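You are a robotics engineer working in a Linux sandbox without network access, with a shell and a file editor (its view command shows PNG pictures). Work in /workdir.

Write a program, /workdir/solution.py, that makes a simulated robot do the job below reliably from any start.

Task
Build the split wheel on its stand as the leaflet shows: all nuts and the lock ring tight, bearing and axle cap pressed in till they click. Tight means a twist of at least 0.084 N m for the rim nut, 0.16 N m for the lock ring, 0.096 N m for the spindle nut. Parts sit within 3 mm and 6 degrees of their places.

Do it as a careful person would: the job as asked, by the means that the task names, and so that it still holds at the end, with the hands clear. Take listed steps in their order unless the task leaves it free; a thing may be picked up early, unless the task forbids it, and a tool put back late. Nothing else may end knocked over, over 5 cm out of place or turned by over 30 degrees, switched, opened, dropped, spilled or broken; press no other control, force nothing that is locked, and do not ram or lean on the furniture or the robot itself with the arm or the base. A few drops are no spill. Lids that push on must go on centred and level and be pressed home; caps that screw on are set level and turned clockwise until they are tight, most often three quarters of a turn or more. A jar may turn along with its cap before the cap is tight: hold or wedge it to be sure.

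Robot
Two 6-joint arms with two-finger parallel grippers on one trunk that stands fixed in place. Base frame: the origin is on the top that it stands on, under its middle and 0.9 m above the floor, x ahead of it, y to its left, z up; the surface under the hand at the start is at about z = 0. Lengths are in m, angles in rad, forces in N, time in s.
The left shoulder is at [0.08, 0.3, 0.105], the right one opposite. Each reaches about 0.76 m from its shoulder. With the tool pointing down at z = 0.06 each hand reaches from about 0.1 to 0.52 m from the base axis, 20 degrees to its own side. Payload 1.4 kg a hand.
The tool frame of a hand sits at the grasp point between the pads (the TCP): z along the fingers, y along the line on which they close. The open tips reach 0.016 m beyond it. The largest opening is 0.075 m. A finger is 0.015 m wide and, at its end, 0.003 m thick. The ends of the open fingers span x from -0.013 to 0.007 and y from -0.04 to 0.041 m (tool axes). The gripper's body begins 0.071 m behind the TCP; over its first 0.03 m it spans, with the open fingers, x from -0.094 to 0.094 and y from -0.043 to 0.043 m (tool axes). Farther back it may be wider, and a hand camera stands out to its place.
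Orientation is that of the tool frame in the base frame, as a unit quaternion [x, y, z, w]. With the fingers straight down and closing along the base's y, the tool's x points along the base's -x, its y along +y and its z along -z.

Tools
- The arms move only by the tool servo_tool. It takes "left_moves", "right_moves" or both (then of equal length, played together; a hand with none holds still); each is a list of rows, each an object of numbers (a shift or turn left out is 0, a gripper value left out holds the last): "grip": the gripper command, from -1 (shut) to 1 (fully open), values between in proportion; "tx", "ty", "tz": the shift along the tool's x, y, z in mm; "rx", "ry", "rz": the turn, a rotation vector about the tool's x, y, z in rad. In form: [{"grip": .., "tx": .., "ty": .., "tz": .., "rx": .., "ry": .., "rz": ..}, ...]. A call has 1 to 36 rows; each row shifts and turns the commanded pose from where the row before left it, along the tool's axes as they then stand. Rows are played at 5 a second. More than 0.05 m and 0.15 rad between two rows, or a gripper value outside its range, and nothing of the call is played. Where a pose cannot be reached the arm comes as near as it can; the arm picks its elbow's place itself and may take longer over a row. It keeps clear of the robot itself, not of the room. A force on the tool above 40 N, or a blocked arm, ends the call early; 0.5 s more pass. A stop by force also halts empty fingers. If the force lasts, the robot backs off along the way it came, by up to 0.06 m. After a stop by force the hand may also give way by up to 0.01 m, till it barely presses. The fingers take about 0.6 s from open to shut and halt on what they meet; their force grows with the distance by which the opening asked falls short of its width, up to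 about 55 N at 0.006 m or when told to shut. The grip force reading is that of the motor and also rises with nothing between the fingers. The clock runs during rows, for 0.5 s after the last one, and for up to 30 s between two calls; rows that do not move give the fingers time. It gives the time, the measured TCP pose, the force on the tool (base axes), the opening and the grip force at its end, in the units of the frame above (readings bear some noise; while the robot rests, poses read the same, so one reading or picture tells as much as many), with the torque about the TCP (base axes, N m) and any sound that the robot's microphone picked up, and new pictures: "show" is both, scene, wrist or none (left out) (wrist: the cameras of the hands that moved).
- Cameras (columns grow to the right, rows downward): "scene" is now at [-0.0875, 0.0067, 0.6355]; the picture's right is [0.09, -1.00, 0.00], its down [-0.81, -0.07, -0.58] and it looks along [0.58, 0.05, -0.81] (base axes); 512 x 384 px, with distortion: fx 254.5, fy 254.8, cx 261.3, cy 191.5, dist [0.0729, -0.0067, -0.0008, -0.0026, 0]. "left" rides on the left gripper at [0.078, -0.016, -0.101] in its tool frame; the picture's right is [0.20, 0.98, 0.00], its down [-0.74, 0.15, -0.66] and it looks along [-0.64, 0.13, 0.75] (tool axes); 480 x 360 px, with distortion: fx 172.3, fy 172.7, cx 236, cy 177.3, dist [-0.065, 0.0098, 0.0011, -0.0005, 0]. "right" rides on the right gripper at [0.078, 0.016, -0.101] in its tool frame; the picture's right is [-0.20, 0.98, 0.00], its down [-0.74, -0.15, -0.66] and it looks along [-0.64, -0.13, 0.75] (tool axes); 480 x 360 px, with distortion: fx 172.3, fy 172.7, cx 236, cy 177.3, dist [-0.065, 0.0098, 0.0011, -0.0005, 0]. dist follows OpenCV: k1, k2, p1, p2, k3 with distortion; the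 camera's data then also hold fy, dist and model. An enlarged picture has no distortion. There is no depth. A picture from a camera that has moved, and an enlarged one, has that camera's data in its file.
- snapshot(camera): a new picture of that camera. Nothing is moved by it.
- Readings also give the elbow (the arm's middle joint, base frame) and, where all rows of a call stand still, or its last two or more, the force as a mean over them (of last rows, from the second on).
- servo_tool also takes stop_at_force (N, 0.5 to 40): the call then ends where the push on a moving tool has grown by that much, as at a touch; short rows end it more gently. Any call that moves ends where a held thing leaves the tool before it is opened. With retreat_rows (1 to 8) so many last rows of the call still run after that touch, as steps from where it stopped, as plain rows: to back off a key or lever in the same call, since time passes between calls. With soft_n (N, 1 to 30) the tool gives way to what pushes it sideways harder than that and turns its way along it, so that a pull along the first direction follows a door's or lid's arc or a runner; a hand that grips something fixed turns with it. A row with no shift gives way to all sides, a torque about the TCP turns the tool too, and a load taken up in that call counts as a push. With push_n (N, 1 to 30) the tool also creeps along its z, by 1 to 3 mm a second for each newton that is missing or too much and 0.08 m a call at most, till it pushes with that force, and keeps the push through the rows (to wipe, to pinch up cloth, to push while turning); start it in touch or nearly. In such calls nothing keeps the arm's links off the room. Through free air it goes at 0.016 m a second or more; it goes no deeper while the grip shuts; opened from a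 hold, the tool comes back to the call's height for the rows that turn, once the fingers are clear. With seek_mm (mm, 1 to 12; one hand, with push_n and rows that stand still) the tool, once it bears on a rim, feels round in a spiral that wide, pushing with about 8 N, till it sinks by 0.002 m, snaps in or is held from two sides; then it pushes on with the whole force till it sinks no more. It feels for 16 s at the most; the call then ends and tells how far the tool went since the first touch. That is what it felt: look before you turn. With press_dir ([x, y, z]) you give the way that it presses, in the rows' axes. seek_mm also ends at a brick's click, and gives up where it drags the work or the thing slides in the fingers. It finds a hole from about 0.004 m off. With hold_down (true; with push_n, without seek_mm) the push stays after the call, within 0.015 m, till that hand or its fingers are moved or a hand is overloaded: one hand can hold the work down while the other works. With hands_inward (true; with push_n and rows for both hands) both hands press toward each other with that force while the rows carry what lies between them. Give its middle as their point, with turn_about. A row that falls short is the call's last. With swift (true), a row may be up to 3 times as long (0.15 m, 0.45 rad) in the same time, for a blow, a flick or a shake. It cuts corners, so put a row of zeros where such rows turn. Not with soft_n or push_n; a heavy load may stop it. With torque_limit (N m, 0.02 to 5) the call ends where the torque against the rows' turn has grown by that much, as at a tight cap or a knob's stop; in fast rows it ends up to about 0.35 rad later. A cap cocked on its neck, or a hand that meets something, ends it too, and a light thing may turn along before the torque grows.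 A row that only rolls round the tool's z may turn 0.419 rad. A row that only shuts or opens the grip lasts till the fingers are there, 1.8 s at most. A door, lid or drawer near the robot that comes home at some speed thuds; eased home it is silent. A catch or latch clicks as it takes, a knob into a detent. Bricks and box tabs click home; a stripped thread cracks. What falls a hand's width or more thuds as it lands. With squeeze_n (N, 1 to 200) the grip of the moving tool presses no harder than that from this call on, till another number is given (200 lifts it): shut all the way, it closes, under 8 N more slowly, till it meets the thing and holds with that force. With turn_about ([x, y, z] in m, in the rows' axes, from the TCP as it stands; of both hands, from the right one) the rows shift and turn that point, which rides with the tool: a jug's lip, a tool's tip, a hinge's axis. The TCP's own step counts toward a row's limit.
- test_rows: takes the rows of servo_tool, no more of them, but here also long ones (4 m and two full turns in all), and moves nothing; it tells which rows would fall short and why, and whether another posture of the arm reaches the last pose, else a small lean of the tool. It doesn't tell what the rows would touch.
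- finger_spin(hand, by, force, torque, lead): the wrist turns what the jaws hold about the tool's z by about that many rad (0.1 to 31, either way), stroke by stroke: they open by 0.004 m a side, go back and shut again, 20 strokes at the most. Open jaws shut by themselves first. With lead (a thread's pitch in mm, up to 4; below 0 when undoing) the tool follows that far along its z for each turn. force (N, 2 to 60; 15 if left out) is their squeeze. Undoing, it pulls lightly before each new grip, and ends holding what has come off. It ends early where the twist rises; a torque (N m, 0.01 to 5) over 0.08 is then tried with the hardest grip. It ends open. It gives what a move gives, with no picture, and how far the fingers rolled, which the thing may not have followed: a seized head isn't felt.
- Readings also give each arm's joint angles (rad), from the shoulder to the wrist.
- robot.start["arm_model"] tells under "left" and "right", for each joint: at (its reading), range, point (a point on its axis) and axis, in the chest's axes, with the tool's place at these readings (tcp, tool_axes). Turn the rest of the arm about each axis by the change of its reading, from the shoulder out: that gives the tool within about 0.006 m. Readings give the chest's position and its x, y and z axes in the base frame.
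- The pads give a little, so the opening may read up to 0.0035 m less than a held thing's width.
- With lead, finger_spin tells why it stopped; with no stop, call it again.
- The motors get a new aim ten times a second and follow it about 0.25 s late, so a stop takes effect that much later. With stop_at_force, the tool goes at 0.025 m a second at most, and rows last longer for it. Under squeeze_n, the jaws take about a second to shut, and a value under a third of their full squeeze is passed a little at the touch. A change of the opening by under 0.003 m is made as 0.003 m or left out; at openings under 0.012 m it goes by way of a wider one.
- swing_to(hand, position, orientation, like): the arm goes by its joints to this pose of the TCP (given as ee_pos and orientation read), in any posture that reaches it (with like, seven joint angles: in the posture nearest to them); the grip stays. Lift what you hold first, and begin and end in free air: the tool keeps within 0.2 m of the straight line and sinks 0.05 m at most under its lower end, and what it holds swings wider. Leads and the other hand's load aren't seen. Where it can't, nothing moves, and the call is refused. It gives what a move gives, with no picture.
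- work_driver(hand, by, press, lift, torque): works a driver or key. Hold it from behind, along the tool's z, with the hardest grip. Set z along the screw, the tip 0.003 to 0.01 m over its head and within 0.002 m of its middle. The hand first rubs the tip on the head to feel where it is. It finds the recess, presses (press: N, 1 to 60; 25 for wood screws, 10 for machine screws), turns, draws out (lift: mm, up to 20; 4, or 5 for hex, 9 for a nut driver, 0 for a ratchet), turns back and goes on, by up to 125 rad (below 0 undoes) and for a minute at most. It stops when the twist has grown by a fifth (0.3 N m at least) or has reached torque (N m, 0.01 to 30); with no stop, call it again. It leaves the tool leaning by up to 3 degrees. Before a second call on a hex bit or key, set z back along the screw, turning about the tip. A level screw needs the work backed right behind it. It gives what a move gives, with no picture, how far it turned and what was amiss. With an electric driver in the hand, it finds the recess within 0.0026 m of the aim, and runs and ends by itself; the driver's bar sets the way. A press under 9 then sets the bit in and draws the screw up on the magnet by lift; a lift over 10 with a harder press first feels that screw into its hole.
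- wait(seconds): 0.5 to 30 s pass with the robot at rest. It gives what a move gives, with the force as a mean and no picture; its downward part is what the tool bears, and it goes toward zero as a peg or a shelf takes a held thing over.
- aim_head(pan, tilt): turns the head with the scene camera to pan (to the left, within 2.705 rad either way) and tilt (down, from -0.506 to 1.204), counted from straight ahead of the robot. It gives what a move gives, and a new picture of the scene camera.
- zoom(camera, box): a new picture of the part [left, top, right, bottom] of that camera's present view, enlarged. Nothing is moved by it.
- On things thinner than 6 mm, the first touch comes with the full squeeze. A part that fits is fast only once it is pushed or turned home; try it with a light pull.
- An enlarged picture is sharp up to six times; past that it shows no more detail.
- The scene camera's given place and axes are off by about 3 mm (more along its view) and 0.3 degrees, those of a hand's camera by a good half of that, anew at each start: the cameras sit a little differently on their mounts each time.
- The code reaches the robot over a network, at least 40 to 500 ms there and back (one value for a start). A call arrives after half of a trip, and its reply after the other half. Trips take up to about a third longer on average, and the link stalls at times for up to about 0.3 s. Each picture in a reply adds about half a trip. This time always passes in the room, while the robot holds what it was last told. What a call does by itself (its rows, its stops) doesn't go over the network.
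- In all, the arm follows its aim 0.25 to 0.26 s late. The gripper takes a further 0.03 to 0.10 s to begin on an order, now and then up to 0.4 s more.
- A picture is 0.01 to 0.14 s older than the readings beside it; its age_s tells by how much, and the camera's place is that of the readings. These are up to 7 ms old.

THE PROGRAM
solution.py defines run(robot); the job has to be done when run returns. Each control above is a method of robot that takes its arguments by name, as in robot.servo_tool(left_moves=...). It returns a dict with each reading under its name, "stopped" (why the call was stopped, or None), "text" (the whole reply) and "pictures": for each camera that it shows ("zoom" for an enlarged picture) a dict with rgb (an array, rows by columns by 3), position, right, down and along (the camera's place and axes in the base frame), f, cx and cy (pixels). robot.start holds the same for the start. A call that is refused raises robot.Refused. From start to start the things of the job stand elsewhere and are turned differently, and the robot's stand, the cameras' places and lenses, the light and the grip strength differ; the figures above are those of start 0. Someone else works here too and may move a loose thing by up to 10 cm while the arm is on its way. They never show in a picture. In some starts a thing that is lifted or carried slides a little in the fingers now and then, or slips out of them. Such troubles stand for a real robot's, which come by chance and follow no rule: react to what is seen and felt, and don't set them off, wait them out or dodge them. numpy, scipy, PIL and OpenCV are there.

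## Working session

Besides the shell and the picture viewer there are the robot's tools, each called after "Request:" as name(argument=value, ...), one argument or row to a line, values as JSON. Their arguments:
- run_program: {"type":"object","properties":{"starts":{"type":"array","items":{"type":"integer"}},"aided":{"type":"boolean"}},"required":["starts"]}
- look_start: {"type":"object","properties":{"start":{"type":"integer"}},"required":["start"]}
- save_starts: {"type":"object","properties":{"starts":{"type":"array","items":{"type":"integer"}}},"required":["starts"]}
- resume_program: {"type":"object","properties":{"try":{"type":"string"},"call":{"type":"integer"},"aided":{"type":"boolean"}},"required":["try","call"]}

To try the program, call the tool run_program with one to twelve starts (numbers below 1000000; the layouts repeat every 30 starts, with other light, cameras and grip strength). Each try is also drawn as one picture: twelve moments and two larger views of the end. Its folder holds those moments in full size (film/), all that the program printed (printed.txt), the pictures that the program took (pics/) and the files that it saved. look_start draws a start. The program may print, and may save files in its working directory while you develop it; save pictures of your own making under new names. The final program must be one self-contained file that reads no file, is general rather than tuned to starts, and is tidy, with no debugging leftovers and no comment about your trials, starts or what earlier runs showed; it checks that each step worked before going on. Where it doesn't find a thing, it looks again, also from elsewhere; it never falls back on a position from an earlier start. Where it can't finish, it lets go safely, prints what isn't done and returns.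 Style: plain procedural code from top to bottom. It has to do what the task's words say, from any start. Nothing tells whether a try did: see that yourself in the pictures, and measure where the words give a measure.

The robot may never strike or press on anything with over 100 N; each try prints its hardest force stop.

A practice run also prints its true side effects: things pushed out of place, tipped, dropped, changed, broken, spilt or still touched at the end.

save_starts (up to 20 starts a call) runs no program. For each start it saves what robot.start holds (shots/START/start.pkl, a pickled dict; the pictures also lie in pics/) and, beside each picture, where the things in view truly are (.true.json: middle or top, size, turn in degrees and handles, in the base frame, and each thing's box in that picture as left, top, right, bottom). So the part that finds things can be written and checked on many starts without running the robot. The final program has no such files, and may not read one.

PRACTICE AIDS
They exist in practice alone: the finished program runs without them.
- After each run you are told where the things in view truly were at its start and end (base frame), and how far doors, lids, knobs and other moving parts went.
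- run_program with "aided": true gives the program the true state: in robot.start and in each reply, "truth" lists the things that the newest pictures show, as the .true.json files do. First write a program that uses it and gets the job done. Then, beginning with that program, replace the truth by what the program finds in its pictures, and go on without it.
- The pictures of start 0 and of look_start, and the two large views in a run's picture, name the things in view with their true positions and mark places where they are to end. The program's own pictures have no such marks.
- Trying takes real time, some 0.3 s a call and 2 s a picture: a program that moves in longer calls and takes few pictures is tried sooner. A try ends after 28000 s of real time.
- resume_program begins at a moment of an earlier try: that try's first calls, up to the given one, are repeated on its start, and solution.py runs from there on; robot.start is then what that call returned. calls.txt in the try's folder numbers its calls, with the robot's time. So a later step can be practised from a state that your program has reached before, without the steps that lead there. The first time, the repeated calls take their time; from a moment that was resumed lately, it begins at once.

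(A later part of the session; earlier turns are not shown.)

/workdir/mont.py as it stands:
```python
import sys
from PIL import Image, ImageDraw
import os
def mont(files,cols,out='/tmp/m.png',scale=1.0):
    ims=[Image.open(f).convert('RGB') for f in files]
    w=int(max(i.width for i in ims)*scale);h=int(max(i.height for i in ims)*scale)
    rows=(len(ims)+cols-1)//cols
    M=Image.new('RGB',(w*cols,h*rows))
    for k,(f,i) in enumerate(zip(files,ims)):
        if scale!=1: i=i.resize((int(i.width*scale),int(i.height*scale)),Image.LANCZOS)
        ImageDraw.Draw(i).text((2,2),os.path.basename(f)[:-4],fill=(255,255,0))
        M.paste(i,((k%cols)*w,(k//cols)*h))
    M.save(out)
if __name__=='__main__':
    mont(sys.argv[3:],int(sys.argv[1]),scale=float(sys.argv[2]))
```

Request:
run_program(
  starts=[0],
  aided=true,
)

```text
start 0: the program ran to its end; ended at 10 s after 21 calls; force stops 1, the hardest at 55 N; side effects: wheel base is still touched; picture: runs/005_start0/film.png
truly, at the start (base frame, m): solid tyre middle [0.324, 0.294, 0.028], turned -90.0 degrees; outer rim middle [0.352, -0.178, 0.019], turned -90.0 degrees; rim washer middle [0.272, 0.422, 0.019], turned -90.0 degrees; rim washer middle [0.312, 0.422, 0.019], turned -90.0 degrees; rim washer middle [0.352, 0.422, 0.019], turned -90.0 degrees; disc spacer middle [0.244, -0.01, 0.013], turned -90.0 degrees; brake rotor middle [0.262, -0.279, 0.024], turned -90.0 degrees; spacer tube middle [0.24, -0.158, 0.028], turned -90.0 degrees; axle spacer middle [0.308, -0.07, 0.014], turned -90.0 degrees; wide washer middle [0.23, 0.176, 0.02], turned -90.0 degrees; rim nut middle [0.36, -0.018, 0.014], turned -90.0 degrees; rim nut middle [0.36, -0.062, 0.014], turned -90.0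 degrees; rim nut middle [0.402, -0.018, 0.014], turned -90.0 degrees; rim nut middle [0.402, -0.062, 0.014], turned -90.0 degrees; lock ring middle [0.244, -0.08, 0.014], turned -90.0 degrees; hub bearing middle [0.308, -0.022, 0.013], turned -90.0 degrees
truly, at the end (base frame, m): solid tyre middle [0.325, 0.293, 0.028], turned -90.0 degrees; outer rim middle [0.353, -0.179, 0.019], turned -90.0 degrees; rim washer middle [0.273, 0.421, 0.019], turned -90.0 degrees; disc spacer middle [0.245, -0.011, 0.013], turned -90.0 degrees; brake rotor middle [0.262, -0.28, 0.024], turned -90.0 degrees; spacer tube middle [0.24, -0.159, 0.028], turned -90.0 degrees; axle spacer middle [0.309, -0.071, 0.014], turned -90.0 degrees; wide washer middle [0.231, 0.175, 0.02], turned -90.0 degrees; rim nut middle [0.361, -0.019, 0.014], turned -90.0 degrees; rim nut middle [0.361, -0.063, 0.014], turned -90.0 degrees; rim nut middle [0.403, -0.019, 0.014], turned -90.0 degrees; rim nut middle [0.403, -0.063, 0.014], turned -90.0 degrees; lock ring middle [0.244, -0.081, 0.014], turned -90.0 degrees; hub bearing middle [0.309, -0.023, 0.013], turned -90.0 degrees; spindle nut middle [0.22, 0.113, 0.014], turned -90.0 degrees; axle cap middle [0.403, 0.185, 0.016], turned -90.0 degrees
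s 0.0 [0.3061, 0.2969, 0.1226] [0.001, 1.0, -0.003, -0.007] [0.4, 0.6, 0.7] [0.007, 0.082, 0.0, 1.752, 1.323, 1.566, 0.005] 0.0749 None
up 1.2 [0.3058, 0.2968, 0.1528] [0.002, 1.0, -0.003, -0.007] [0.1, 1.2, 0.3] [0.009, 0.084, 0.0, 1.63, 1.442, 1.566, 0.005] 0.0749 None
swing 2.4 [0.3271, 0.1185, 0.1553] [0.292, 0.956, 0.011, 0.017] [2.3, 2.2, 2.8] [0.611, 0.356, 0.0, 1.279, 1.48, 1.602, 0.017] 0.0749 None
swing 4.0 [0.3214, 0.1112, 0.1394] [-0.296, 0.955, 0.005, 0.004] [2.4, -1.9, 1.7] [0.51, 0.262, 0.0, 1.468, 1.412, 1.583, 1.112] 0.0749 None
swing 6.0 [0.3199, 0.1108, 0.1409] [0.782, 0.624, 0.001, 0.002] [0.2, 0.4, 0.5] [0.749, 0.264, 0.0, 1.463, 1.412, 1.573, -1.044] 0.0749 None
swing 7.8 [0.2604, 0.1002, 0.1393] [0.296, 0.955, 0.002, -0.001] [2.0, -1.3, 0.1] [0.761, 0.213, 0.0, 1.534, 1.4, 1.573, 0.161] 0.0749 None
swing 9.6 [0.2956, 0.0486, 0.1215] [0.374, 0.924, 0.072, -0.021] [-0.1, -0.5, 0.8] [0.859, 0.567, 0.0, 1.136, 1.543, 1.679, 0.096] 0.0749 stopped (left hand): the force on the tool passed its limit at 55 N (the readings are from after the stop); the commanded pose is now the measured one
```

```bash
cd /workdir; d=$(ls -d runs/* | tail -1); ls $d; python3 mont.py 3 1 $(ls $d/pics/*.png | tail -n +4 | sed -n '1,3p;7,9p;13,15p'); cat $d/printed.txt | cut -c1-300 | grep -v -e ^zoom -e ^snap
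```

```text
calls.txt
film
film.png
log.pkl
pics
printed.txt
solution.py
s 0.0 [0.3061, 0.2969, 0.1226] [0.001, 1.0, -0.003, -0.007] [0.4, 0.6, 0.7] [0.007, 0.082, 0.0, 1.752, 1.323, 1.566, 0.005] 0.0749 None
up 1.2 [0.3058, 0.2968, 0.1528] [0.002, 1.0, -0.003, -0.007] [0.1, 1.2, 0.3] [0.009, 0.084, 0.0, 1.63, 1.442, 1.566, 0.005] 0.0749 None
swing 2.4 [0.3271, 0.1185, 0.1553] [0.292, 0.956, 0.011, 0.017] [2.3, 2.2, 2.8] [0.611, 0.356, 0.0, 1.279, 1.48, 1.602, 0.017] 0.0749 None
swing 4.0 [0.3214, 0.1112, 0.1394] [-0.296, 0.955, 0.005, 0.004] [2.4, -1.9, 1.7] [0.51, 0.262, 0.0, 1.468, 1.412, 1.583, 1.112] 0.0749 None
swing 6.0 [0.3199, 0.1108, 0.1409] [0.782, 0.624, 0.001, 0.002] [0.2, 0.4, 0.5] [0.749, 0.264, 0.0, 1.463, 1.412, 1.573, -1.044] 0.0749 None
swing 7.8 [0.2604, 0.1002, 0.1393] [0.296, 0.955, 0.002, -0.001] [2.0, -1.3, 0.1] [0.761, 0.213, 0.0, 1.534, 1.4, 1.573, 0.161] 0.0749 None
swing 9.6 [0.2956, 0.0486, 0.1215] [0.374, 0.924, 0.072, -0.021] [-0.1, -0.5, 0.8] [0.859, 0.567, 0.0, 1.136, 1.543, 1.679, 0.096] 0.0749 stopped (left hand): the force on the tool passed its limit at 55 N (the readings are from after the stop); the commanded pose is now the measured one
```

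View /tmp/m.png

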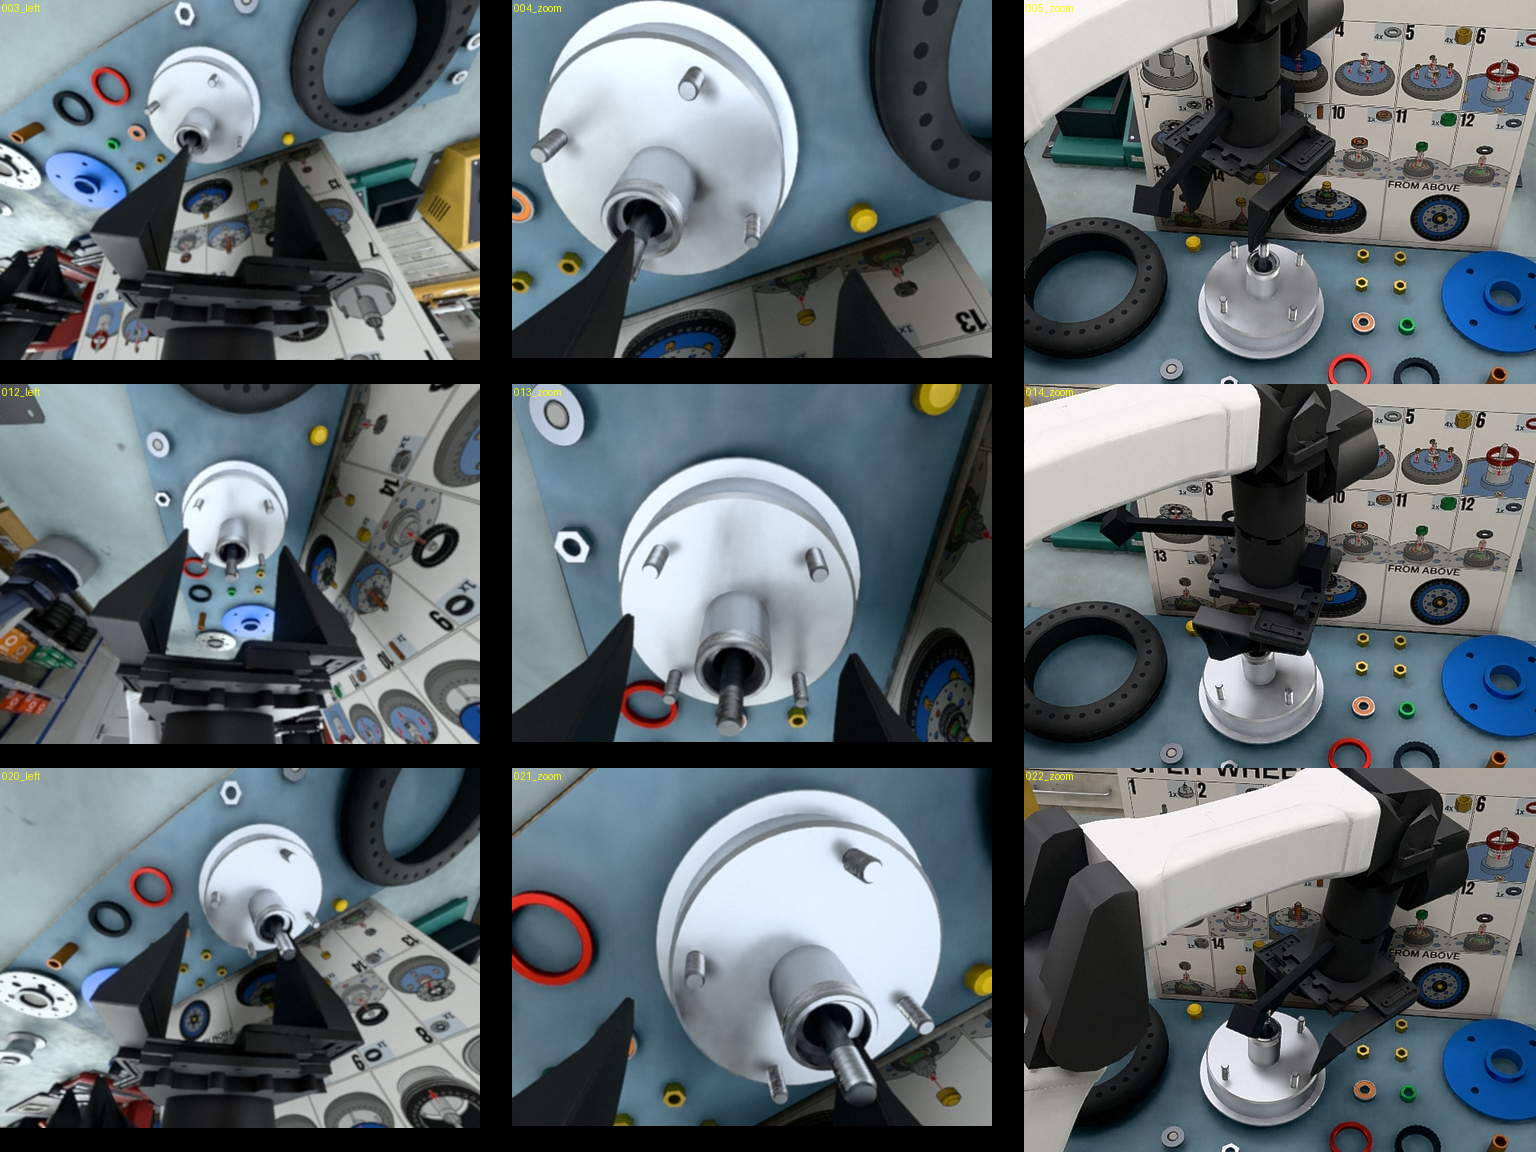

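```bash
cd /workdir; cat > dev.py <<'E'
import numpy as np, json, cv2, pickle, glob
from PIL import Image
from scipy.spatial.transform import Rotation as Rot
from scipy.optimize import least_squares
from scipy.ndimage import map_coordinates, gaussian_filter1d
np.set_printoptions(precision=4,suppress=True,linewidth=170)
def loadpic(path):
    p=json.load(open(path[:-4]+'.json')); p['rgb']=np.array(Image.open(path).convert('RGB')); return p
class Cam:
    def __init__(s,p):
        s.t=np.array(p['position'],float)
        R=np.array([p['right'],p['down'],p['along']],float).T
        u,_,v=np.linalg.svd(R); s.R=u@v
        s.f=p['f'];s.fy=p.get('fy',p['f']);s.cx=p['cx'];s.cy=p['cy'];s.k=np.array(p.get('dist',np.zeros(5)),float)
        s.rgb=p['rgb'];s.img=cv2.GaussianBlur(s.rgb.astype(np.float32),(0,0),0.7)
    def moved(s,x):
        import copy
        c=copy.copy(s);c.t=s.t+x[:3];c.R=Rot.from_rotvec(x[3:6]).as_matrix()@s.R;return c
    def proj(s,P):
        d=(np.asarray(P)-s.t)@s.R
        x,y=d[...,0]/d[...,2],d[...,1]/d[...,2]
        k=s.k;r2=x*x+y*y;a=1+k[0]*r2+k[1]*r2*r2
        return np.stack([s.cx+s.f*(x*a+2*k[2]*x*y+k[3]*(r2+2*x*x)),s.cy+s.fy*(y*a+k[2]*(r2+2*y*y)+2*k[3]*x*y)],-1)
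    def ray(s,uv):
        K=np.array([[s.f,0,s.cx],[0,s.fy,s.cy],[0,0,1]])
        n=cv2.undistortPoints(np.array(uv,float).reshape(-1,1,2),K,s.k).reshape(-1,2)
        return (np.c_[n,np.ones(len(n))]@s.R.T).reshape(np.shape(uv)[:-1]+(3,))
    def onz(s,uv,z):
        d=s.ray(uv);return s.t+d*((z-s.t[2])/d[...,2:3])
def circ(c,r,z,a):
    return np.stack([c[0]+r*np.cos(a),c[1]+r*np.sin(a),z+0*a],-1)
def search(cam,uv,n,L):
    s=np.arange(-L-1,L+1.01,0.5)
    pts=uv[:,None,:]+s[None,:,None]*n[:,None,:]
    prof=np.stack([map_coordinates(cam.img[...,c],[pts[...,1],pts[...,0]],order=1,mode='nearest') for c in range(3)],-1)
    g=np.linalg.norm(prof[:,2:]-prof[:,:-2],axis=-1);s=s[1:-1]
    w=g*np.exp(-0.5*(s/L)**2)
    pk=(g[:,1:-1]>=g[:,:-2])&(g[:,1:-1]>g[:,2:])
    i=np.argmax(w[:,1:-1]*pk,1)+1;r=np.arange(len(i))
    a,b,c=g[r,i-1],g[r,i],g[r,i+1]
    off=s[i]+0.25*(a-c)/np.minimum(a-2*b+c,-1e-6)
    h,wd=cam.img.shape[:2]
    ok=pk.any(1)&(uv[:,0]>3)&(uv[:,0]<wd-4)&(uv[:,1]>3)&(uv[:,1]<h-4)&(b>4)
    return off,ok
def show(cams,sets,out='/tmp/m.png',scale=2,cols=2,crop=None):
    ims=[]
    for k,cam in enumerate(cams):
        im=cv2.resize(cam.rgb,None,fx=scale,fy=scale,interpolation=cv2.INTER_CUBIC)
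        for P in sets:
            front=(np.asarray(P)-cam.t)@cam.R[:,2]>0.02
            for u in cam.proj(P)[front]:
                x,y=np.round((u+0.5)*scale-0.5).astype(int)
                if 0<=x<im.shape[1] and 0<=y<im.shape[0]: im[y:y+2,x:x+2]=(255,0,255)
        if crop: 
            b=np.array(crop[k])*scale; im=im[b[1]:b[3],b[0]:b[2]]
        ims.append(im)
    tile(ims,cols,out)
def tile(ims,cols,out='/tmp/m.png'):
    h=max(i.shape[0] for i in ims);w=max(i.shape[1] for i in ims)
    M=np.zeros((h*((len(ims)+cols-1)//cols),w*cols,3),np.uint8)
    for k,i in enumerate(ims): M[k//cols*h:k//cols*h+i.shape[0],k%cols*w:k%cols*w+i.shape[1]]=i
    Image.fromarray(M).save(out)
E
cat > /tmp/a.py <<'E'
import sys;sys.path.insert(0,'/workdir')
from dev import *
d='runs/003_start0/pics/'
cams={i:Cam(loadpic(d+'%03d_zoom.png'%i)) for i in range(3,12)}
for name,i,uv,z in [('bearing',7,(218,115),.017),('green',7,(319,121),.019),('red',7,(185,231),.017),('wide',6,(173,167),.021),('nut',8,(213,143),.019),('rotor',10,(339,165),.028),('hubtop',3,(283,202),.046),('stud',3,(189,228),.068),('stud',3,(349,240),.068),('stud',3,(366,111),.068),('stud',3,(213,100),.068),('studfoot',3,(192,257),.046),('studfoot',3,(349,269),.046),('studfoot',3,(366,143),.046),('studfoot',3,(217,131),.046),('spindle',3,(271,88),.12),('boss',3,(276,138),.09)]:
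    print(name,cams[i].onz(np.array(uv,float),z))
E
python3 /tmp/a.py
```

```text
bearing [ 0.3094 -0.0191  0.017 ]
green [ 0.3094 -0.0669  0.019 ]
red [ 0.2452 -0.0074  0.017 ]
wide [0.2297 0.1793 0.021 ]
nut [ 0.4036 -0.0146  0.019 ]
rotor [ 0.2629 -0.2748  0.028 ]
hubtop [0.3212 0.0963 0.046 ]
stud [0.2874 0.1329 0.068 ]
stud [0.2881 0.0609 0.068 ]
stud [0.3617 0.0612 0.068 ]
stud [0.3612 0.1339 0.068 ]
studfoot [0.2864 0.1337 0.046 ]
studfoot [0.287  0.0613 0.046 ]
studfoot [0.3598 0.0612 0.046 ]
studfoot [0.3599 0.1339 0.046 ]
spindle [0.3286 0.0983 0.12  ]
boss [0.3248 0.0975 0.09  ]
```

```bash
cd /workdir; cat > /tmp/a.py <<'E'
import sys;sys.path.insert(0,'/workdir')
from dev import *
d='runs/005_start0/pics/'
cams=[Cam(loadpic(d+'%03d_left.png'%i)) for i in (0,8,12,16)]
a=np.linspace(0,2*np.pi,60)
H=(0.322,0.094)
S=[circ(H,0.059,0.046,a),circ(H,0.017,0.088,a),circ(H,0.005,0.115,a[::4]),circ((0.244,-0.01),0.0225,0.017,a),circ((0.244,-0.08),0.024,0.018,a),circ((0.352,-0.178),0.069,0.013,a),circ((0.324,0.294),0.06,0.043,a),circ((0.23,0.176),0.0125,0.021,a[::3]),circ((0.402,0.186),0.009,0.022,a[::3])]
show(cams,S,scale=2,crop=[(60,0,420,220)]*4)
E
ls runs/005_start0/pics/*left.png; python3 /tmp/a.py
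```

```text
runs/005_start0/pics/000_left.png
runs/005_start0/pics/003_left.png
runs/005_start0/pics/007_left.png
runs/005_start0/pics/012_left.png
runs/005_start0/pics/016_left.png
runs/005_start0/pics/020_left.pngTraceback (most recent call last):
  File "/tmp/a.py", line 4, in <module>
    cams=[Cam(loadpic(d+'%03d_left.png'%i)) for i in (0,8,12,16)]
              ~~~~~~~^^^^^^^^^^^^^^^^^^^^^
  File "/workdir/dev.py", line 8, in loadpic
    p=json.load(open(path[:-4]+'.json')); p['rgb']=np.array(Image.open(path).convert('RGB')); return p
                ~~~~^^^^^^^^^^^^^^^^^^^
FileNotFoundError: [Errno 2] No such file or directory: 'runs/005_start0/pics/008_left.json'
```

View /tmp/m.png

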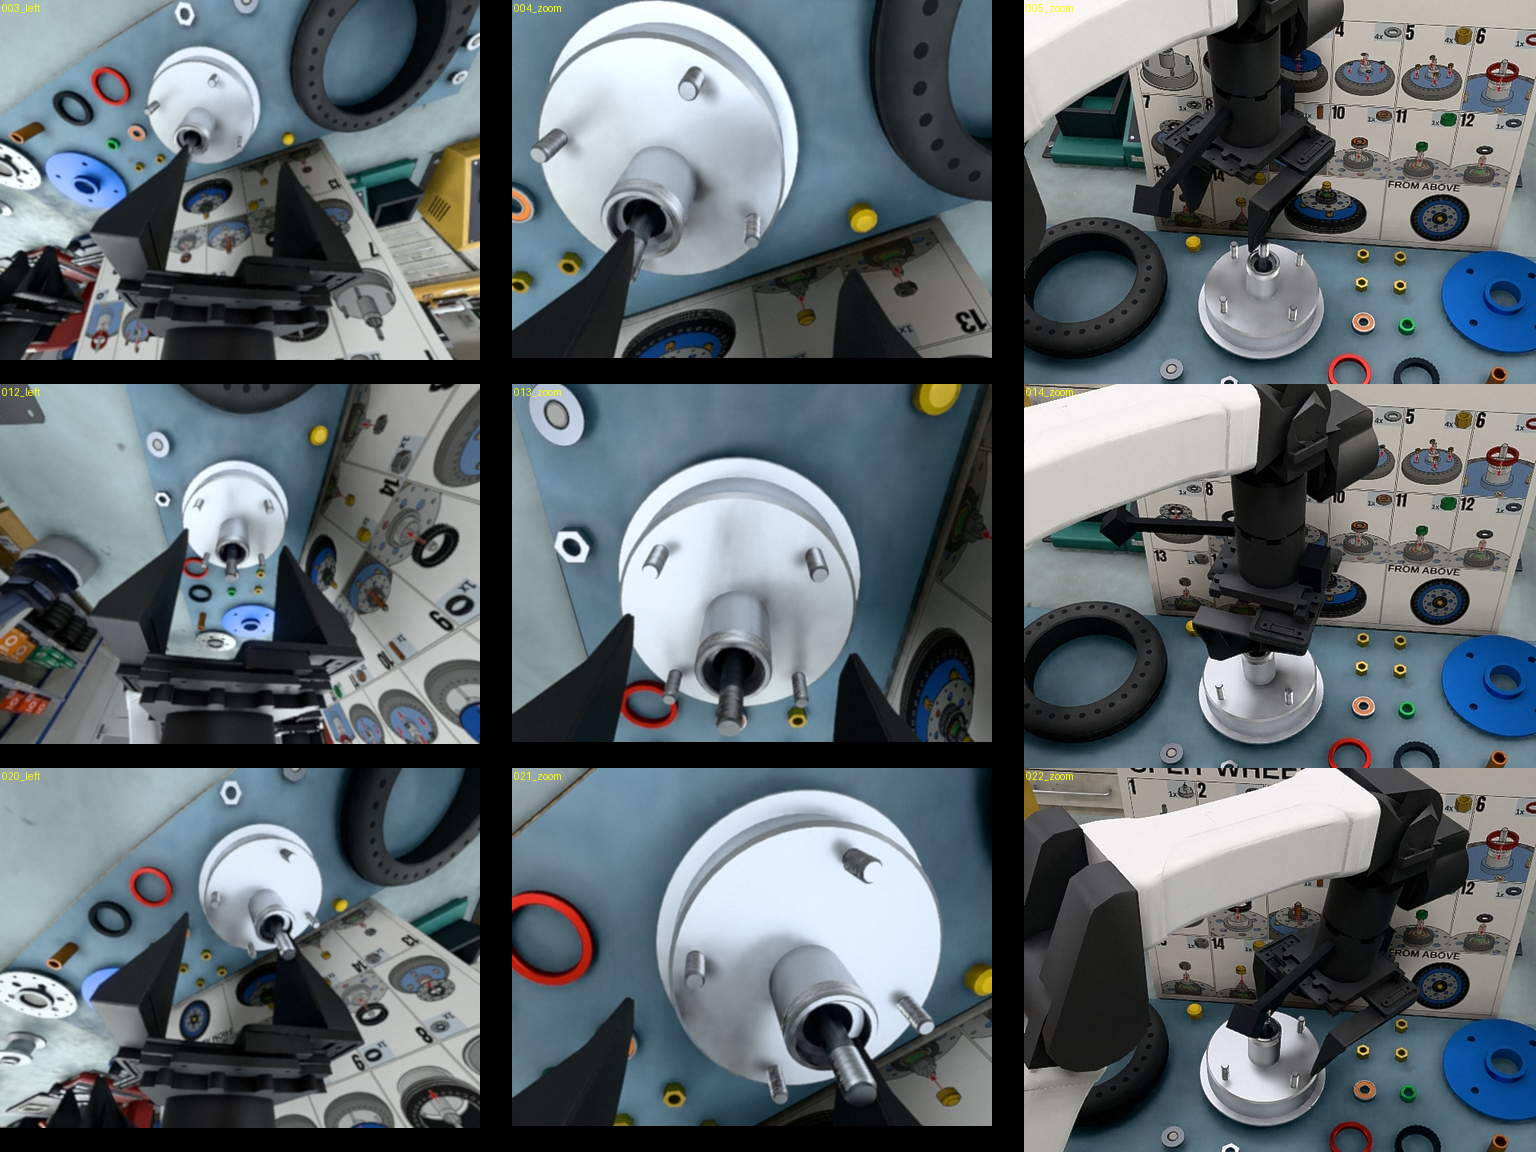

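```bash
cd /workdir; rm /tmp/m.png; sed -i 's/(0,8,12,16)/(0,7,12,16)/' /tmp/a.py; python3 /tmp/a.py
```

```text
(no output)
```

View /tmp/m.png

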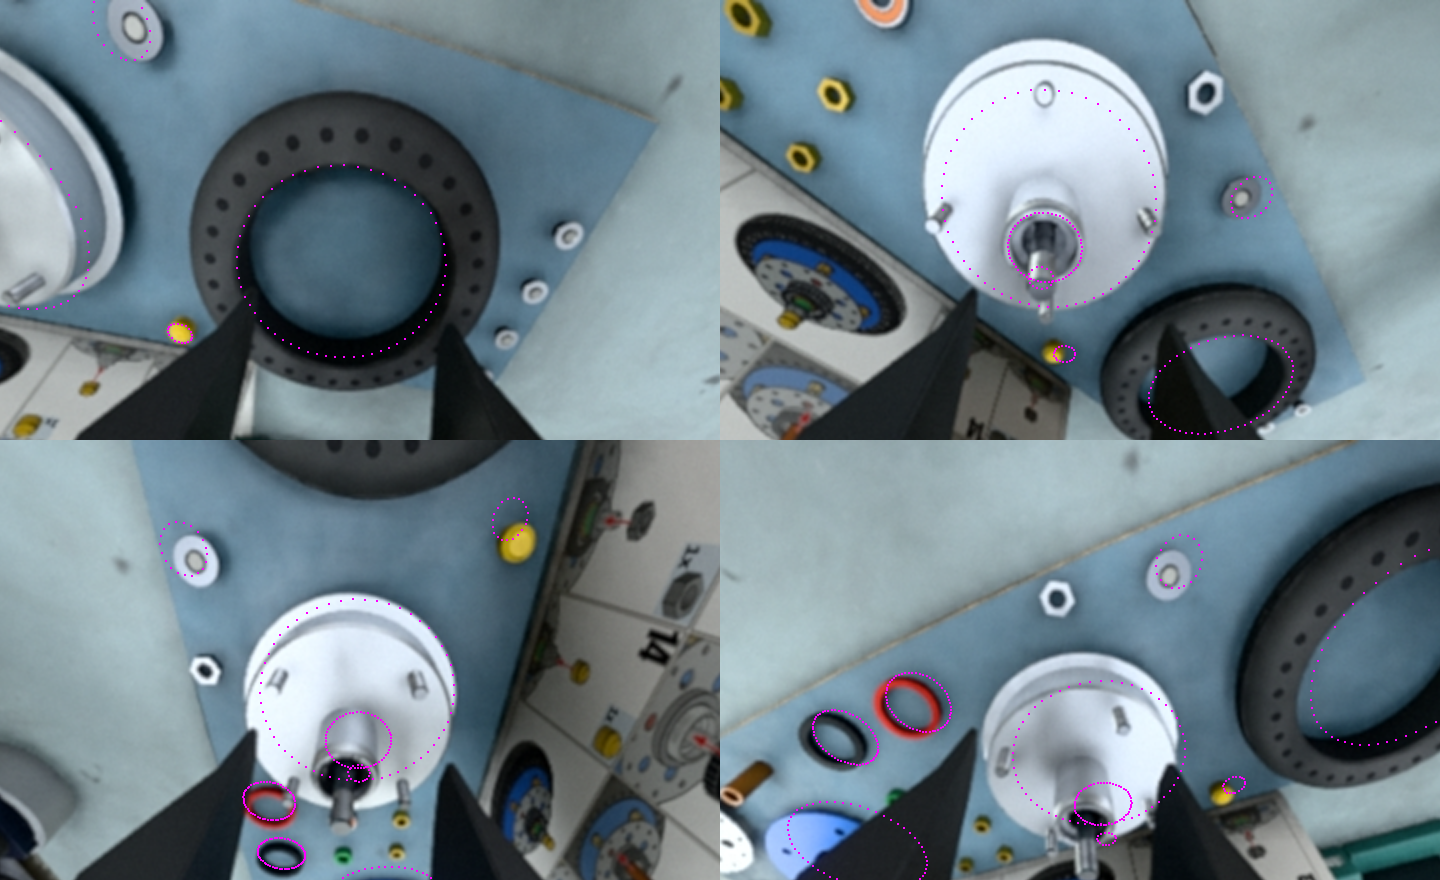

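```bash
cd /workdir; cat > solution.py <<'E'
import numpy as np, pickle
from scipy.spatial.transform import Rotation as Rot
np.set_printoptions(precision=2,suppress=True,linewidth=170)
def down(yaw):
    return Rot.from_euler('z',yaw).as_matrix()@np.diag([-1.,1,-1])
LOG=[]
def run(robot):
    C={}
    def rec(tag,r,show=True):
        LOG.append((tag,r,dict(C)))
        if 'time' in r and show and C:
            e=(np.array(r['left_ee_pos'])-C['p'])*1000
            a=np.degrees((Rot.from_quat(r['left_orientation'])*Rot.from_matrix(C['R']).inv()).as_rotvec())
            print(tag,r['time'],C['p']*1000,'err',e,a,'F',r['left_wrist_force'],r['stopped'] or '')
        return r
    def swing(p,R):
        C['p']=np.array(p);C['R']=R
        return rec('swing',robot.swing_to(hand='left',position=list(p),orientation=list(Rot.from_matrix(R).as_quat())))
    def move(p,R=None,n=None,still=0,tag='move',show=True):
        R=C['R'] if R is None else R
        p=np.array(p);rv=Rot.from_matrix(C['R'].T@R).as_rotvec()
        n=n or int(max(np.linalg.norm(p-C['p'])/0.025,np.linalg.norm(rv)/0.12))+1
        rows=[];Rc=C['R']
        for i in range(n):
            t=Rc.T@(p-C['p'])/n*1000
            rows.append(dict(zip(['tx','ty','tz','rx','ry','rz'],map(float,np.r_[t,rv/n]))))
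            Rc=Rc@Rot.from_rotvec(rv/n).as_matrix()
        C['p']=p;C['R']=R
        return rec(tag,robot.servo_tool(left_moves=rows+[{'tx':0}]*still),show)
    rec('s',robot.start)
    swing((0.306,0.297,0.155),down(0))
    rec('wait',robot.wait(seconds=1))
    move((0.32,0.16,0.155),down(-0.6))
    rec('wait',robot.wait(seconds=0.5));rec('wait',robot.wait(seconds=1))
    for ax in range(3):
        for d in [1]*5+[-1]*6:
            move(C['p']+np.eye(3)[ax]*d*0.001*(-1 if ax==2 else 1),tag='ax%d'%ax)
    views=[((0.322,0.094,0.155),-0.6),((0.322,0.094,0.155),0.3),((0.322,0.094,0.155),1.2),((0.322,0.094,0.155),-0.6),((0.322,0.094,0.155),-1.6),((0.322,0.094,0.155),-2.4),((0.322,0.094,0.155),-1.6),((0.322,0.094,0.155),-0.6),((0.25,0.0,0.155),-0.9),((0.30,-0.03,0.08),-0.9),((0.30,-0.03,0.08),-1.9),((0.28,-0.03,0.08),0.3),((0.24,0.0,0.155),-0.6),((0.27,0.2,0.155),-0.3),((0.33,0.3,0.11),-1),((0.33,0.3,0.11),1),((0.33,0.40,0.08),0.3)]
    for p,yaw in views:
        move(p,down(yaw),still=3)
        rec('snap',robot.snapshot(camera='left'))
        rec('zoom',robot.zoom(camera='left',box=[120,20,360,200]))
    pickle.dump(LOG,open('log.pkl','wb'))
E
```

```text
(no output)
```

Request:
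run_program(
  starts=[0],
  aided=true,
)

```text
start 0: the program ran to its end; ended at 89 s after 89 calls; force stops 0; side effects: none; picture: runs/006_start0/film.png
truly, at the start (base frame, m): solid tyre middle [0.324, 0.294, 0.028], turned -90.0 degrees; outer rim middle [0.352, -0.178, 0.019], turned -90.0 degrees; rim washer middle [0.272, 0.422, 0.019], turned -90.0 degrees; rim washer middle [0.312, 0.422, 0.019], turned -90.0 degrees; rim washer middle [0.352, 0.422, 0.019], turned -90.0 degrees; disc spacer middle [0.244, -0.01, 0.013], turned -90.0 degrees; brake rotor middle [0.262, -0.279, 0.024], turned -90.0 degrees; spacer tube middle [0.24, -0.158, 0.028], turned -90.0 degrees; axle spacer middle [0.308, -0.07, 0.014], turned -90.0 degrees; wide washer middle [0.23, 0.176, 0.02], turned -90.0 degrees; rim nut middle [0.36, -0.018, 0.014], turned -90.0 degrees; rim nut middle [0.36, -0.062, 0.014], turned -90.0 degrees; rim nut middle [0.402, -0.018, 0.014], turned -90.0 degrees; rim nut middle [0.402, -0.062, 0.014], turned -90.0 degrees; lock ring middle [0.244, -0.08, 0.014], turned -90.0 degrees; hub bearing middle [0.308, -0.022, 0.013], turned -90.0 degrees
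truly, at the end (base frame, m): solid tyre middle [0.324, 0.294, 0.028], turned -90.0 degrees; outer rim middle [0.352, -0.178, 0.019], turned -90.0 degrees; rim washer middle [0.272, 0.422, 0.019], turned -90.0 degrees; rim washer middle [0.312, 0.422, 0.019], turned -90.0 degrees; rim washer middle [0.352, 0.422, 0.019], turned -90.0 degrees; rim washer middle [0.392, 0.422, 0.019], turned -90.0 degrees; disc spacer middle [0.244, -0.01, 0.013], turned -90.0 degrees; brake rotor middle [0.262, -0.279, 0.024], turned -90.0 degrees; spacer tube middle [0.24, -0.158, 0.028], turned -90.0 degrees; axle spacer middle [0.308, -0.07, 0.014], turned -90.0 degrees; wide washer middle [0.23, 0.176, 0.02], turned -90.0 degrees; rim nut middle [0.36, -0.018, 0.014], turned -90.0 degrees; rim nut middle [0.36, -0.062, 0.014], turned -90.0 degrees; rim nut middle [0.402, -0.018, 0.014], turned -90.0 degrees; rim nut middle [0.402, -0.062, 0.014], turned -90.0 degrees; lock ring middle [0.244, -0.08, 0.014], turned -90.0 degrees
55.] err [0.1 1.2 1.1] [-0.11  0.03  0.08] F [-0.1, -0.3, 0.0] 
ax2 25.7 [319. 159. 154.] err [0.  0.  1.1] [-0.14 -0.08  0.08] F [-0.1, 0.8, -0.3] 
ax2 26.5 [319. 159. 153.] err [ 0.3 -0.3  1.6] [-0.14 -0.08  0.08] F [1.0, -0.5, 1.4] 
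ax2 27.3 [319. 159. 152.] err [0.1 0.4 1.3] [-0.11  0.03  0.19] F [-1.3, 0.3, -0.6] 
ax2 28.1 [319. 159. 151.] err [-0.2  0.4  1.4] [-0.08  0.14  0.19] F [0.5, -0.2, 0.6] 
ax2 28.9 [319. 159. 150.] err [-0.5  0.2  1. ] [0.07 0.22 0.19] F [1.5, -0.5, -0.4] 
ax2 29.7 [319. 159. 151.] err [-0.5  0.6  0. ] [0.07 0.22 0.19] F [0.1, 0.1, -0.8] 
ax2 30.6 [319. 159. 152.] err [-0.2  0.7 -0.3] [0.07 0.22 0.19] F [0.4, 0.2, -1.3] 
ax2 31.4 [319. 159. 153.] err [0.4 0.6 0.3] [-0.11  0.03  0.3 ] F [1.1, -0.4, 1.5] 
ax2 32.2 [319. 159. 154.] err [ 0.   0.1 -0.8] [-0.08  0.14  0.19] F [-0.1, 0.0, -1.0] 
ax2 33.0 [319. 159. 155.] err [ 0.1  0.8 -0.5] [-0.08  0.14  0.3 ] F [-1.9, 0.0, -0.8] 
ax2 33.8 [319. 159. 156.] err [ 0.   0.2 -0.4] [-0.11  0.03  0.19] F [-1.0, 0.8, 0.0] 
move 35.6 [322.  94. 155.] err [ 1.1 -0.5  0.3] [-0.22  0.07 -0.06] F [0.2, 0.5, -0.5] 
move 38.7 [322.  94. 155.] err [ 0.7 -0.6 -0.5] [-0.05  0.34 -0.17] F [1.4, -0.7, 0.0] 
move 41.8 [322.  94. 155.] err [ 0.9 -0.3 -0.6] [ 0.09  0.06 -0.1 ] F [0.3, -0.3, 1.2] 
move 46.3 [322.  94. 155.] err [0.1 0.3 0.5] [ 0.08 -0.14  0.19] F [-0.6, -0.1, -0.3] 
move 49.7 [322.  94. 155.] err [ 0.8  0.6 -0.5] [0.   0.16 0.38] F [0.9, 0.0, 0.0] 
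move 52.6 [322.  94. 155.] err [ 0.4 -0.2 -0.3] [0.07 0.15 0.07] F [0.8, -0.6, 0.0] 
move 55.5 [322.  94. 155.] err [ 0.  -0.7  0. ] [-0.   -0.16 -0.11] F [-0.1, -0.5, 0.5] 
move 58.8 [322.  94. 155.] err [-0.1 -0.5  0. ] [-0.11  0.03 -0.17] F [0.1, -0.2, -0.9] 
move 60.5 [250.   0. 155.] err [20.6 30.5 -2.6] [ 0.   -0.26  4.9 ] F [-1.8, 1.6, -0.8] 
move 62.8 [300. -30.  80.] err [22.8 36.4 -1.9] [ 0.06 -0.41  5.15] F [-0.5, 1.0, -1.1] 
move 66.1 [300. -30.  80.] err [24.  33.6 -3. ] [0.03 0.16 5.22] F [1.0, -1.3, -0.1] 
move 71.4 [280. -30.  80.] err [23.9 31.7 -2.2] [-0.31 -0.28  4.82] F [0.3, -0.5, 0.5] 
move 74.6 [240.   0. 155.] err [21.8 28.  -3.8] [0.03 0.11 5.53] F [-0.3, 0.3, -0.3] 
move 77.9 [270. 200. 155.] err [ 4.4 30.8 -3.4] [-0.24 -0.08  5.25] F [0.5, 0.5, 0.9] 
move 80.6 [330. 300. 110.] err [-7.1 35.3 -0.7] [-0.05 -0.1   5.09] F [-0.7, 0.0, -0.9] 
move 85.6 [330. 300. 110.] err [-4.6 35.4 -2.3] [-0.11  0.2   4.55] F [1.9, 0.1, 0.2] 
move 88.3 [330. 400.  80.] err [-15.2  34.9  -2. ] [-0.34 -0.05  4.96] F [-1.4, -1.2, -0.5]
```

```bash
cd /workdir; d=$(ls -d runs/* | tail -1); echo $d; wc $d/printed.txt
```

```text
runs/006_start0
  55  921 4751 runs/006_start0/printed.txt
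```

```bash
cd /workdir; d=runs/006_start0; head -28 $d/printed.txt; ls -l --time-style=full-iso $d $d/pics | awk '{print $7,$9}' | sed -n '1,12p;70,80p'; python3 - <<'E'
import pickle
L=pickle.load(open('runs/006_start0/log.pkl','rb'))
for t,r,c in L:
    if r.get('time')==60.5: print(r['text'])
print(L[-1][1].keys(),L[-1][1]['text'],L[-2][1]['text'])
E
```

```text
swing 0.9 [306. 297. 155.] err [ 0.1  0.3 -2.1] [-0.34  0.46 -0.11] F [-1.3, -0.2, -0.8] 
wait 2.5 [306. 297. 155.] err [ 0.   0.1 -2. ] [-0.34  0.46 -0.23] F [0.6, -0.6, 0.4] 
move 4.2 [320. 160. 155.] err [-0.9 -0.4  1.3] [-0.39 -0.48  0.19] F [-1.4, 0.9, -0.6] 
wait 5.3 [320. 160. 155.] err [-0.8 -0.3  1.3] [-0.39 -0.48  0.19] F [0.1, 0.9, -1.6] 
wait 6.9 [320. 160. 155.] err [-0.8 -0.4  1.3] [-0.39 -0.48  0.19] F [-0.6, 0.1, -0.2] 
ax0 7.8 [321. 160. 155.] err [-0.4 -0.1  0.6] [-0.35 -0.37  0.19] F [-1.0, 0.4, -1.2] 
ax0 8.6 [322. 160. 155.] err [-0.9 -0.4  1. ] [-0.32 -0.26  0.08] F [-0.3, -0.5, 0.1] 
ax0 9.4 [323. 160. 155.] err [-0.4 -0.3  1. ] [-0.32 -0.26  0.08] F [-0.6, -0.3, -0.3] 
ax0 10.3 [324. 160. 155.] err [-0.4 -0.3  1. ] [0.03 0.11 0.08] F [-0.9, 2.0, -1.5] 
ax0 11.1 [325. 160. 155.] err [-1.  -0.4  1. ] [-0.11  0.03  0.08] F [-0.4, -0.2, 0.4] 
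ax0 11.9 [324. 160. 155.] err [ 0.  -0.2  0.6] [-0.08  0.14  0.08] F [0.2, -0.4, -0.3] 
ax0 12.7 [323. 160. 155.] err [ 0.2 -0.2  0.2] [0.07 0.22 0.08] F [0.3, -0.9, 0.8] 
ax0 13.5 [322. 160. 155.] err [-0.3 -0.3 -0.7] [ 0.1   0.33 -0.06] F [2.4, -0.6, 0.6] 
ax0 14.3 [321. 160. 155.] err [ 0.   0.2 -1.4] [0.14 0.44 0.08] F [0.1, -0.4, 1.5] 
ax0 15.1 [320. 160. 155.] err [ 0.1  0.6 -1.1] [0.17 0.55 0.19] F [-1.5, 0.4, -0.6] 
ax0 15.9 [319. 160. 155.] err [ 0.4 -0.5 -0.8] [0.14 0.44 0.08] F [1.8, -0.2, 0.4] 
ax1 16.7 [319. 161. 155.] err [ 0.6 -1.  -0.9] [0.14 0.44 0.19] F [0.9, -0.4, 1.3] 
ax1 17.6 [319. 162. 155.] err [-0.5 -0.9 -0.5] [0.14 0.44 0.19] F [0.7, -0.5, -0.1] 
ax1 18.4 [319. 163. 155.] err [-0.4 -1.1 -0.2] [0.1  0.33 0.19] F [2.2, 0.0, 1.3] 
ax1 19.2 [319. 164. 155.] err [-0.9 -1.  -1. ] [0.14 0.44 0.19] F [0.2, -0.8, 1.2] 
ax1 20.0 [319. 165. 155.] err [-0.4 -1.2 -0.8] [0.14 0.44 0.19] F [0.8, -0.2, 0.6] 
ax1 20.8 [319. 164. 155.] err [-1.1 -0.8 -0.8] [0.14 0.44 0.08] F [0.7, -0.8, -0.5] 
ax1 21.6 [319. 163. 155.] err [-0.3 -0.1 -0.4] [0.07 0.22 0.08] F [0.0, 0.5, -0.4] 
ax1 22.4 [319. 162. 155.] err [-0.5  0.4 -0.4] [0.07 0.22 0.08] F [0.3, 0.1, -0.2] 
ax1 23.3 [319. 161. 155.] err [0.4 0.1 1. ] [-0.14 -0.08  0.08] F [1.5, -0.8, 1.7] 
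ax1 24.1 [319. 160. 155.] err [0.2 0.6 0.9] [-0.08  0.14  0.08] F [-0.2, -0.1, -0.8] 
ax1 24.9 [319. 159. 155.] err [0.1 1.2 1.1] [-0.11  0.03  0.08] F [-0.1, -0.3, 0.0] 
ax2 25.7 [319. 159. 154.] err [0.  0.  1.1] [-0.14 -0.08  0.08] F [-0.1, 0.8, -0.3] 
 
 
00:00:00.000000000 calls.txt
16:18:49.398361143 film
00:00:00.000000000 film.png
16:17:59.214363397 log.pkl
16:17:59.175759291 pics
16:17:57.026363495 printed.txt
16:12:58.850874463 solution.py
 
 
 
00:00:00.000000000 089_zoom.png
00:00:00.000000000 092_left.json
00:00:00.000000000 092_left.png
00:00:00.000000000 093_zoom.json
00:00:00.000000000 093_zoom.png
00:00:00.000000000 095_left.json
00:00:00.000000000 095_left.png
00:00:00.000000000 096_zoom.json
00:00:00.000000000 096_zoom.png
00:00:00.000000000 099_left.json
00:00:00.000000000 099_left.png
time: 60.5
left_ee_pos: [0.2706, 0.0305, 0.1524]
left_orientation: [0.396, 0.918, 0.001, 0.002]
left_wrist_force: [-1.8, 1.6, -0.8]
left_torque: [-0.03, 0.03, -0.01]
left_grip_width: 0.0749
left_gripper_force: 0.1
left_joint angles: [0.899, 0.464, 0.0, 1.141, 1.532, 1.574, 0.084]
left_elbow: [0.1458, 0.1921, 0.341]
left hand out of reach, approached as far as the arm can: row 4 (row 4: joint 4 at its end (1 is at the shoulder); short by 0.012 m and 0.035 rad)
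right_ee_pos: [0.3976, -0.297, 0.12]
right_orientation: [-0.001, 1.0, 0.003, -0.016]
right_wrist_force: [0.3, -0.1, 0.0]
right_torque: [-0.05, 0.02, 0.01]
right_grip_width: 0.0749
right_gripper_force: 0.1
right_joint angles: [0.005, 0.461, 0.0, 1.281, 1.431, 1.566, 0.003]
right_elbow: [0.1969, -0.2988, 0.3419]
left joints allow a turn about the tool's z of: [2.269, -1.92]
chest position: [0.0002, -0.0, 0.105]
chest axes: [[1.0, 0.0, 0.0], [0.0, 1.0, 0.0], [0.0, 0.0, 1.0]]
head pan, tilt: [0.091, 0.948]
dict_keys(['stopped', 'text', '1.84 times; it has an f, cx and cy of its own', 'truth', 'pictures']) 1.84 times; it has an f, cx and cy of its own taken
```

```bash
cd /workdir; cat >> dev.py <<'E'
def rectify(cam,c,half,z,res):
    g=np.arange(-half,half+res/2,res)
    X,Y=np.meshgrid(c[0]+g,c[1]+g,indexing='ij')
    P=np.stack([X,Y,z+0*X],-1)
    uv=cam.proj(P).astype(np.float32)
    d=(P-cam.t)@cam.R
    h,w=cam.img.shape[:2]
    ok=(uv[...,0]>0)&(uv[...,0]<w-1)&(uv[...,1]>0)&(uv[...,1]<h-1)&(np.hypot(d[...,0],d[...,1])<2.2*d[...,2])
    return cv2.remap(cam.rgb.astype(np.float32),uv[...,0],uv[...,1],cv2.INTER_LINEAR,borderMode=cv2.BORDER_REPLICATE),ok,X,Y
E
cat > /tmp/a.py <<'E'
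import sys;sys.path.insert(0,'/workdir')
from dev import *
d='runs/003_start0/pics/'
cams={i:Cam(loadpic(d+'%03d_zoom.png'%i)) for i in range(3,12)}
off=np.array([0.0013,0.003])
out=[]
for name,i,c,z,half in [('red',7,(.244,-.01),.017,.028),('lock',7,(.244,-.08),.018,.028),('bearing',7,(.308,-.022),.017,.016),('green',7,(.308,-.07),.019,.016),('wide',6,(.23,.176),.021,.016),('washer',5,(.272,.422),.02,.016),('nut',8,(.36,-.018),.019,.016),('snut',6,(.219,.114),.018,.016),('tube',10,(.24,-.158),.047,.016),('cap',3,(.402,.186),.023,.016)]:
    im,ok,X,Y=rectify(cams[i],np.array(c)+off,half,z,half/128)
    im=im[::-1,::-1].astype(np.uint8).copy()
    for k in range(-int(half*200),int(half*200)+1):
        x=int(128+k*0.005/half*128); im[:6,x]=255;im[x,:6]=255
    out.append(im)
tile(out,5)
E
rm /tmp/m.png; python3 /tmp/a.py
```

```text
(no output)
```

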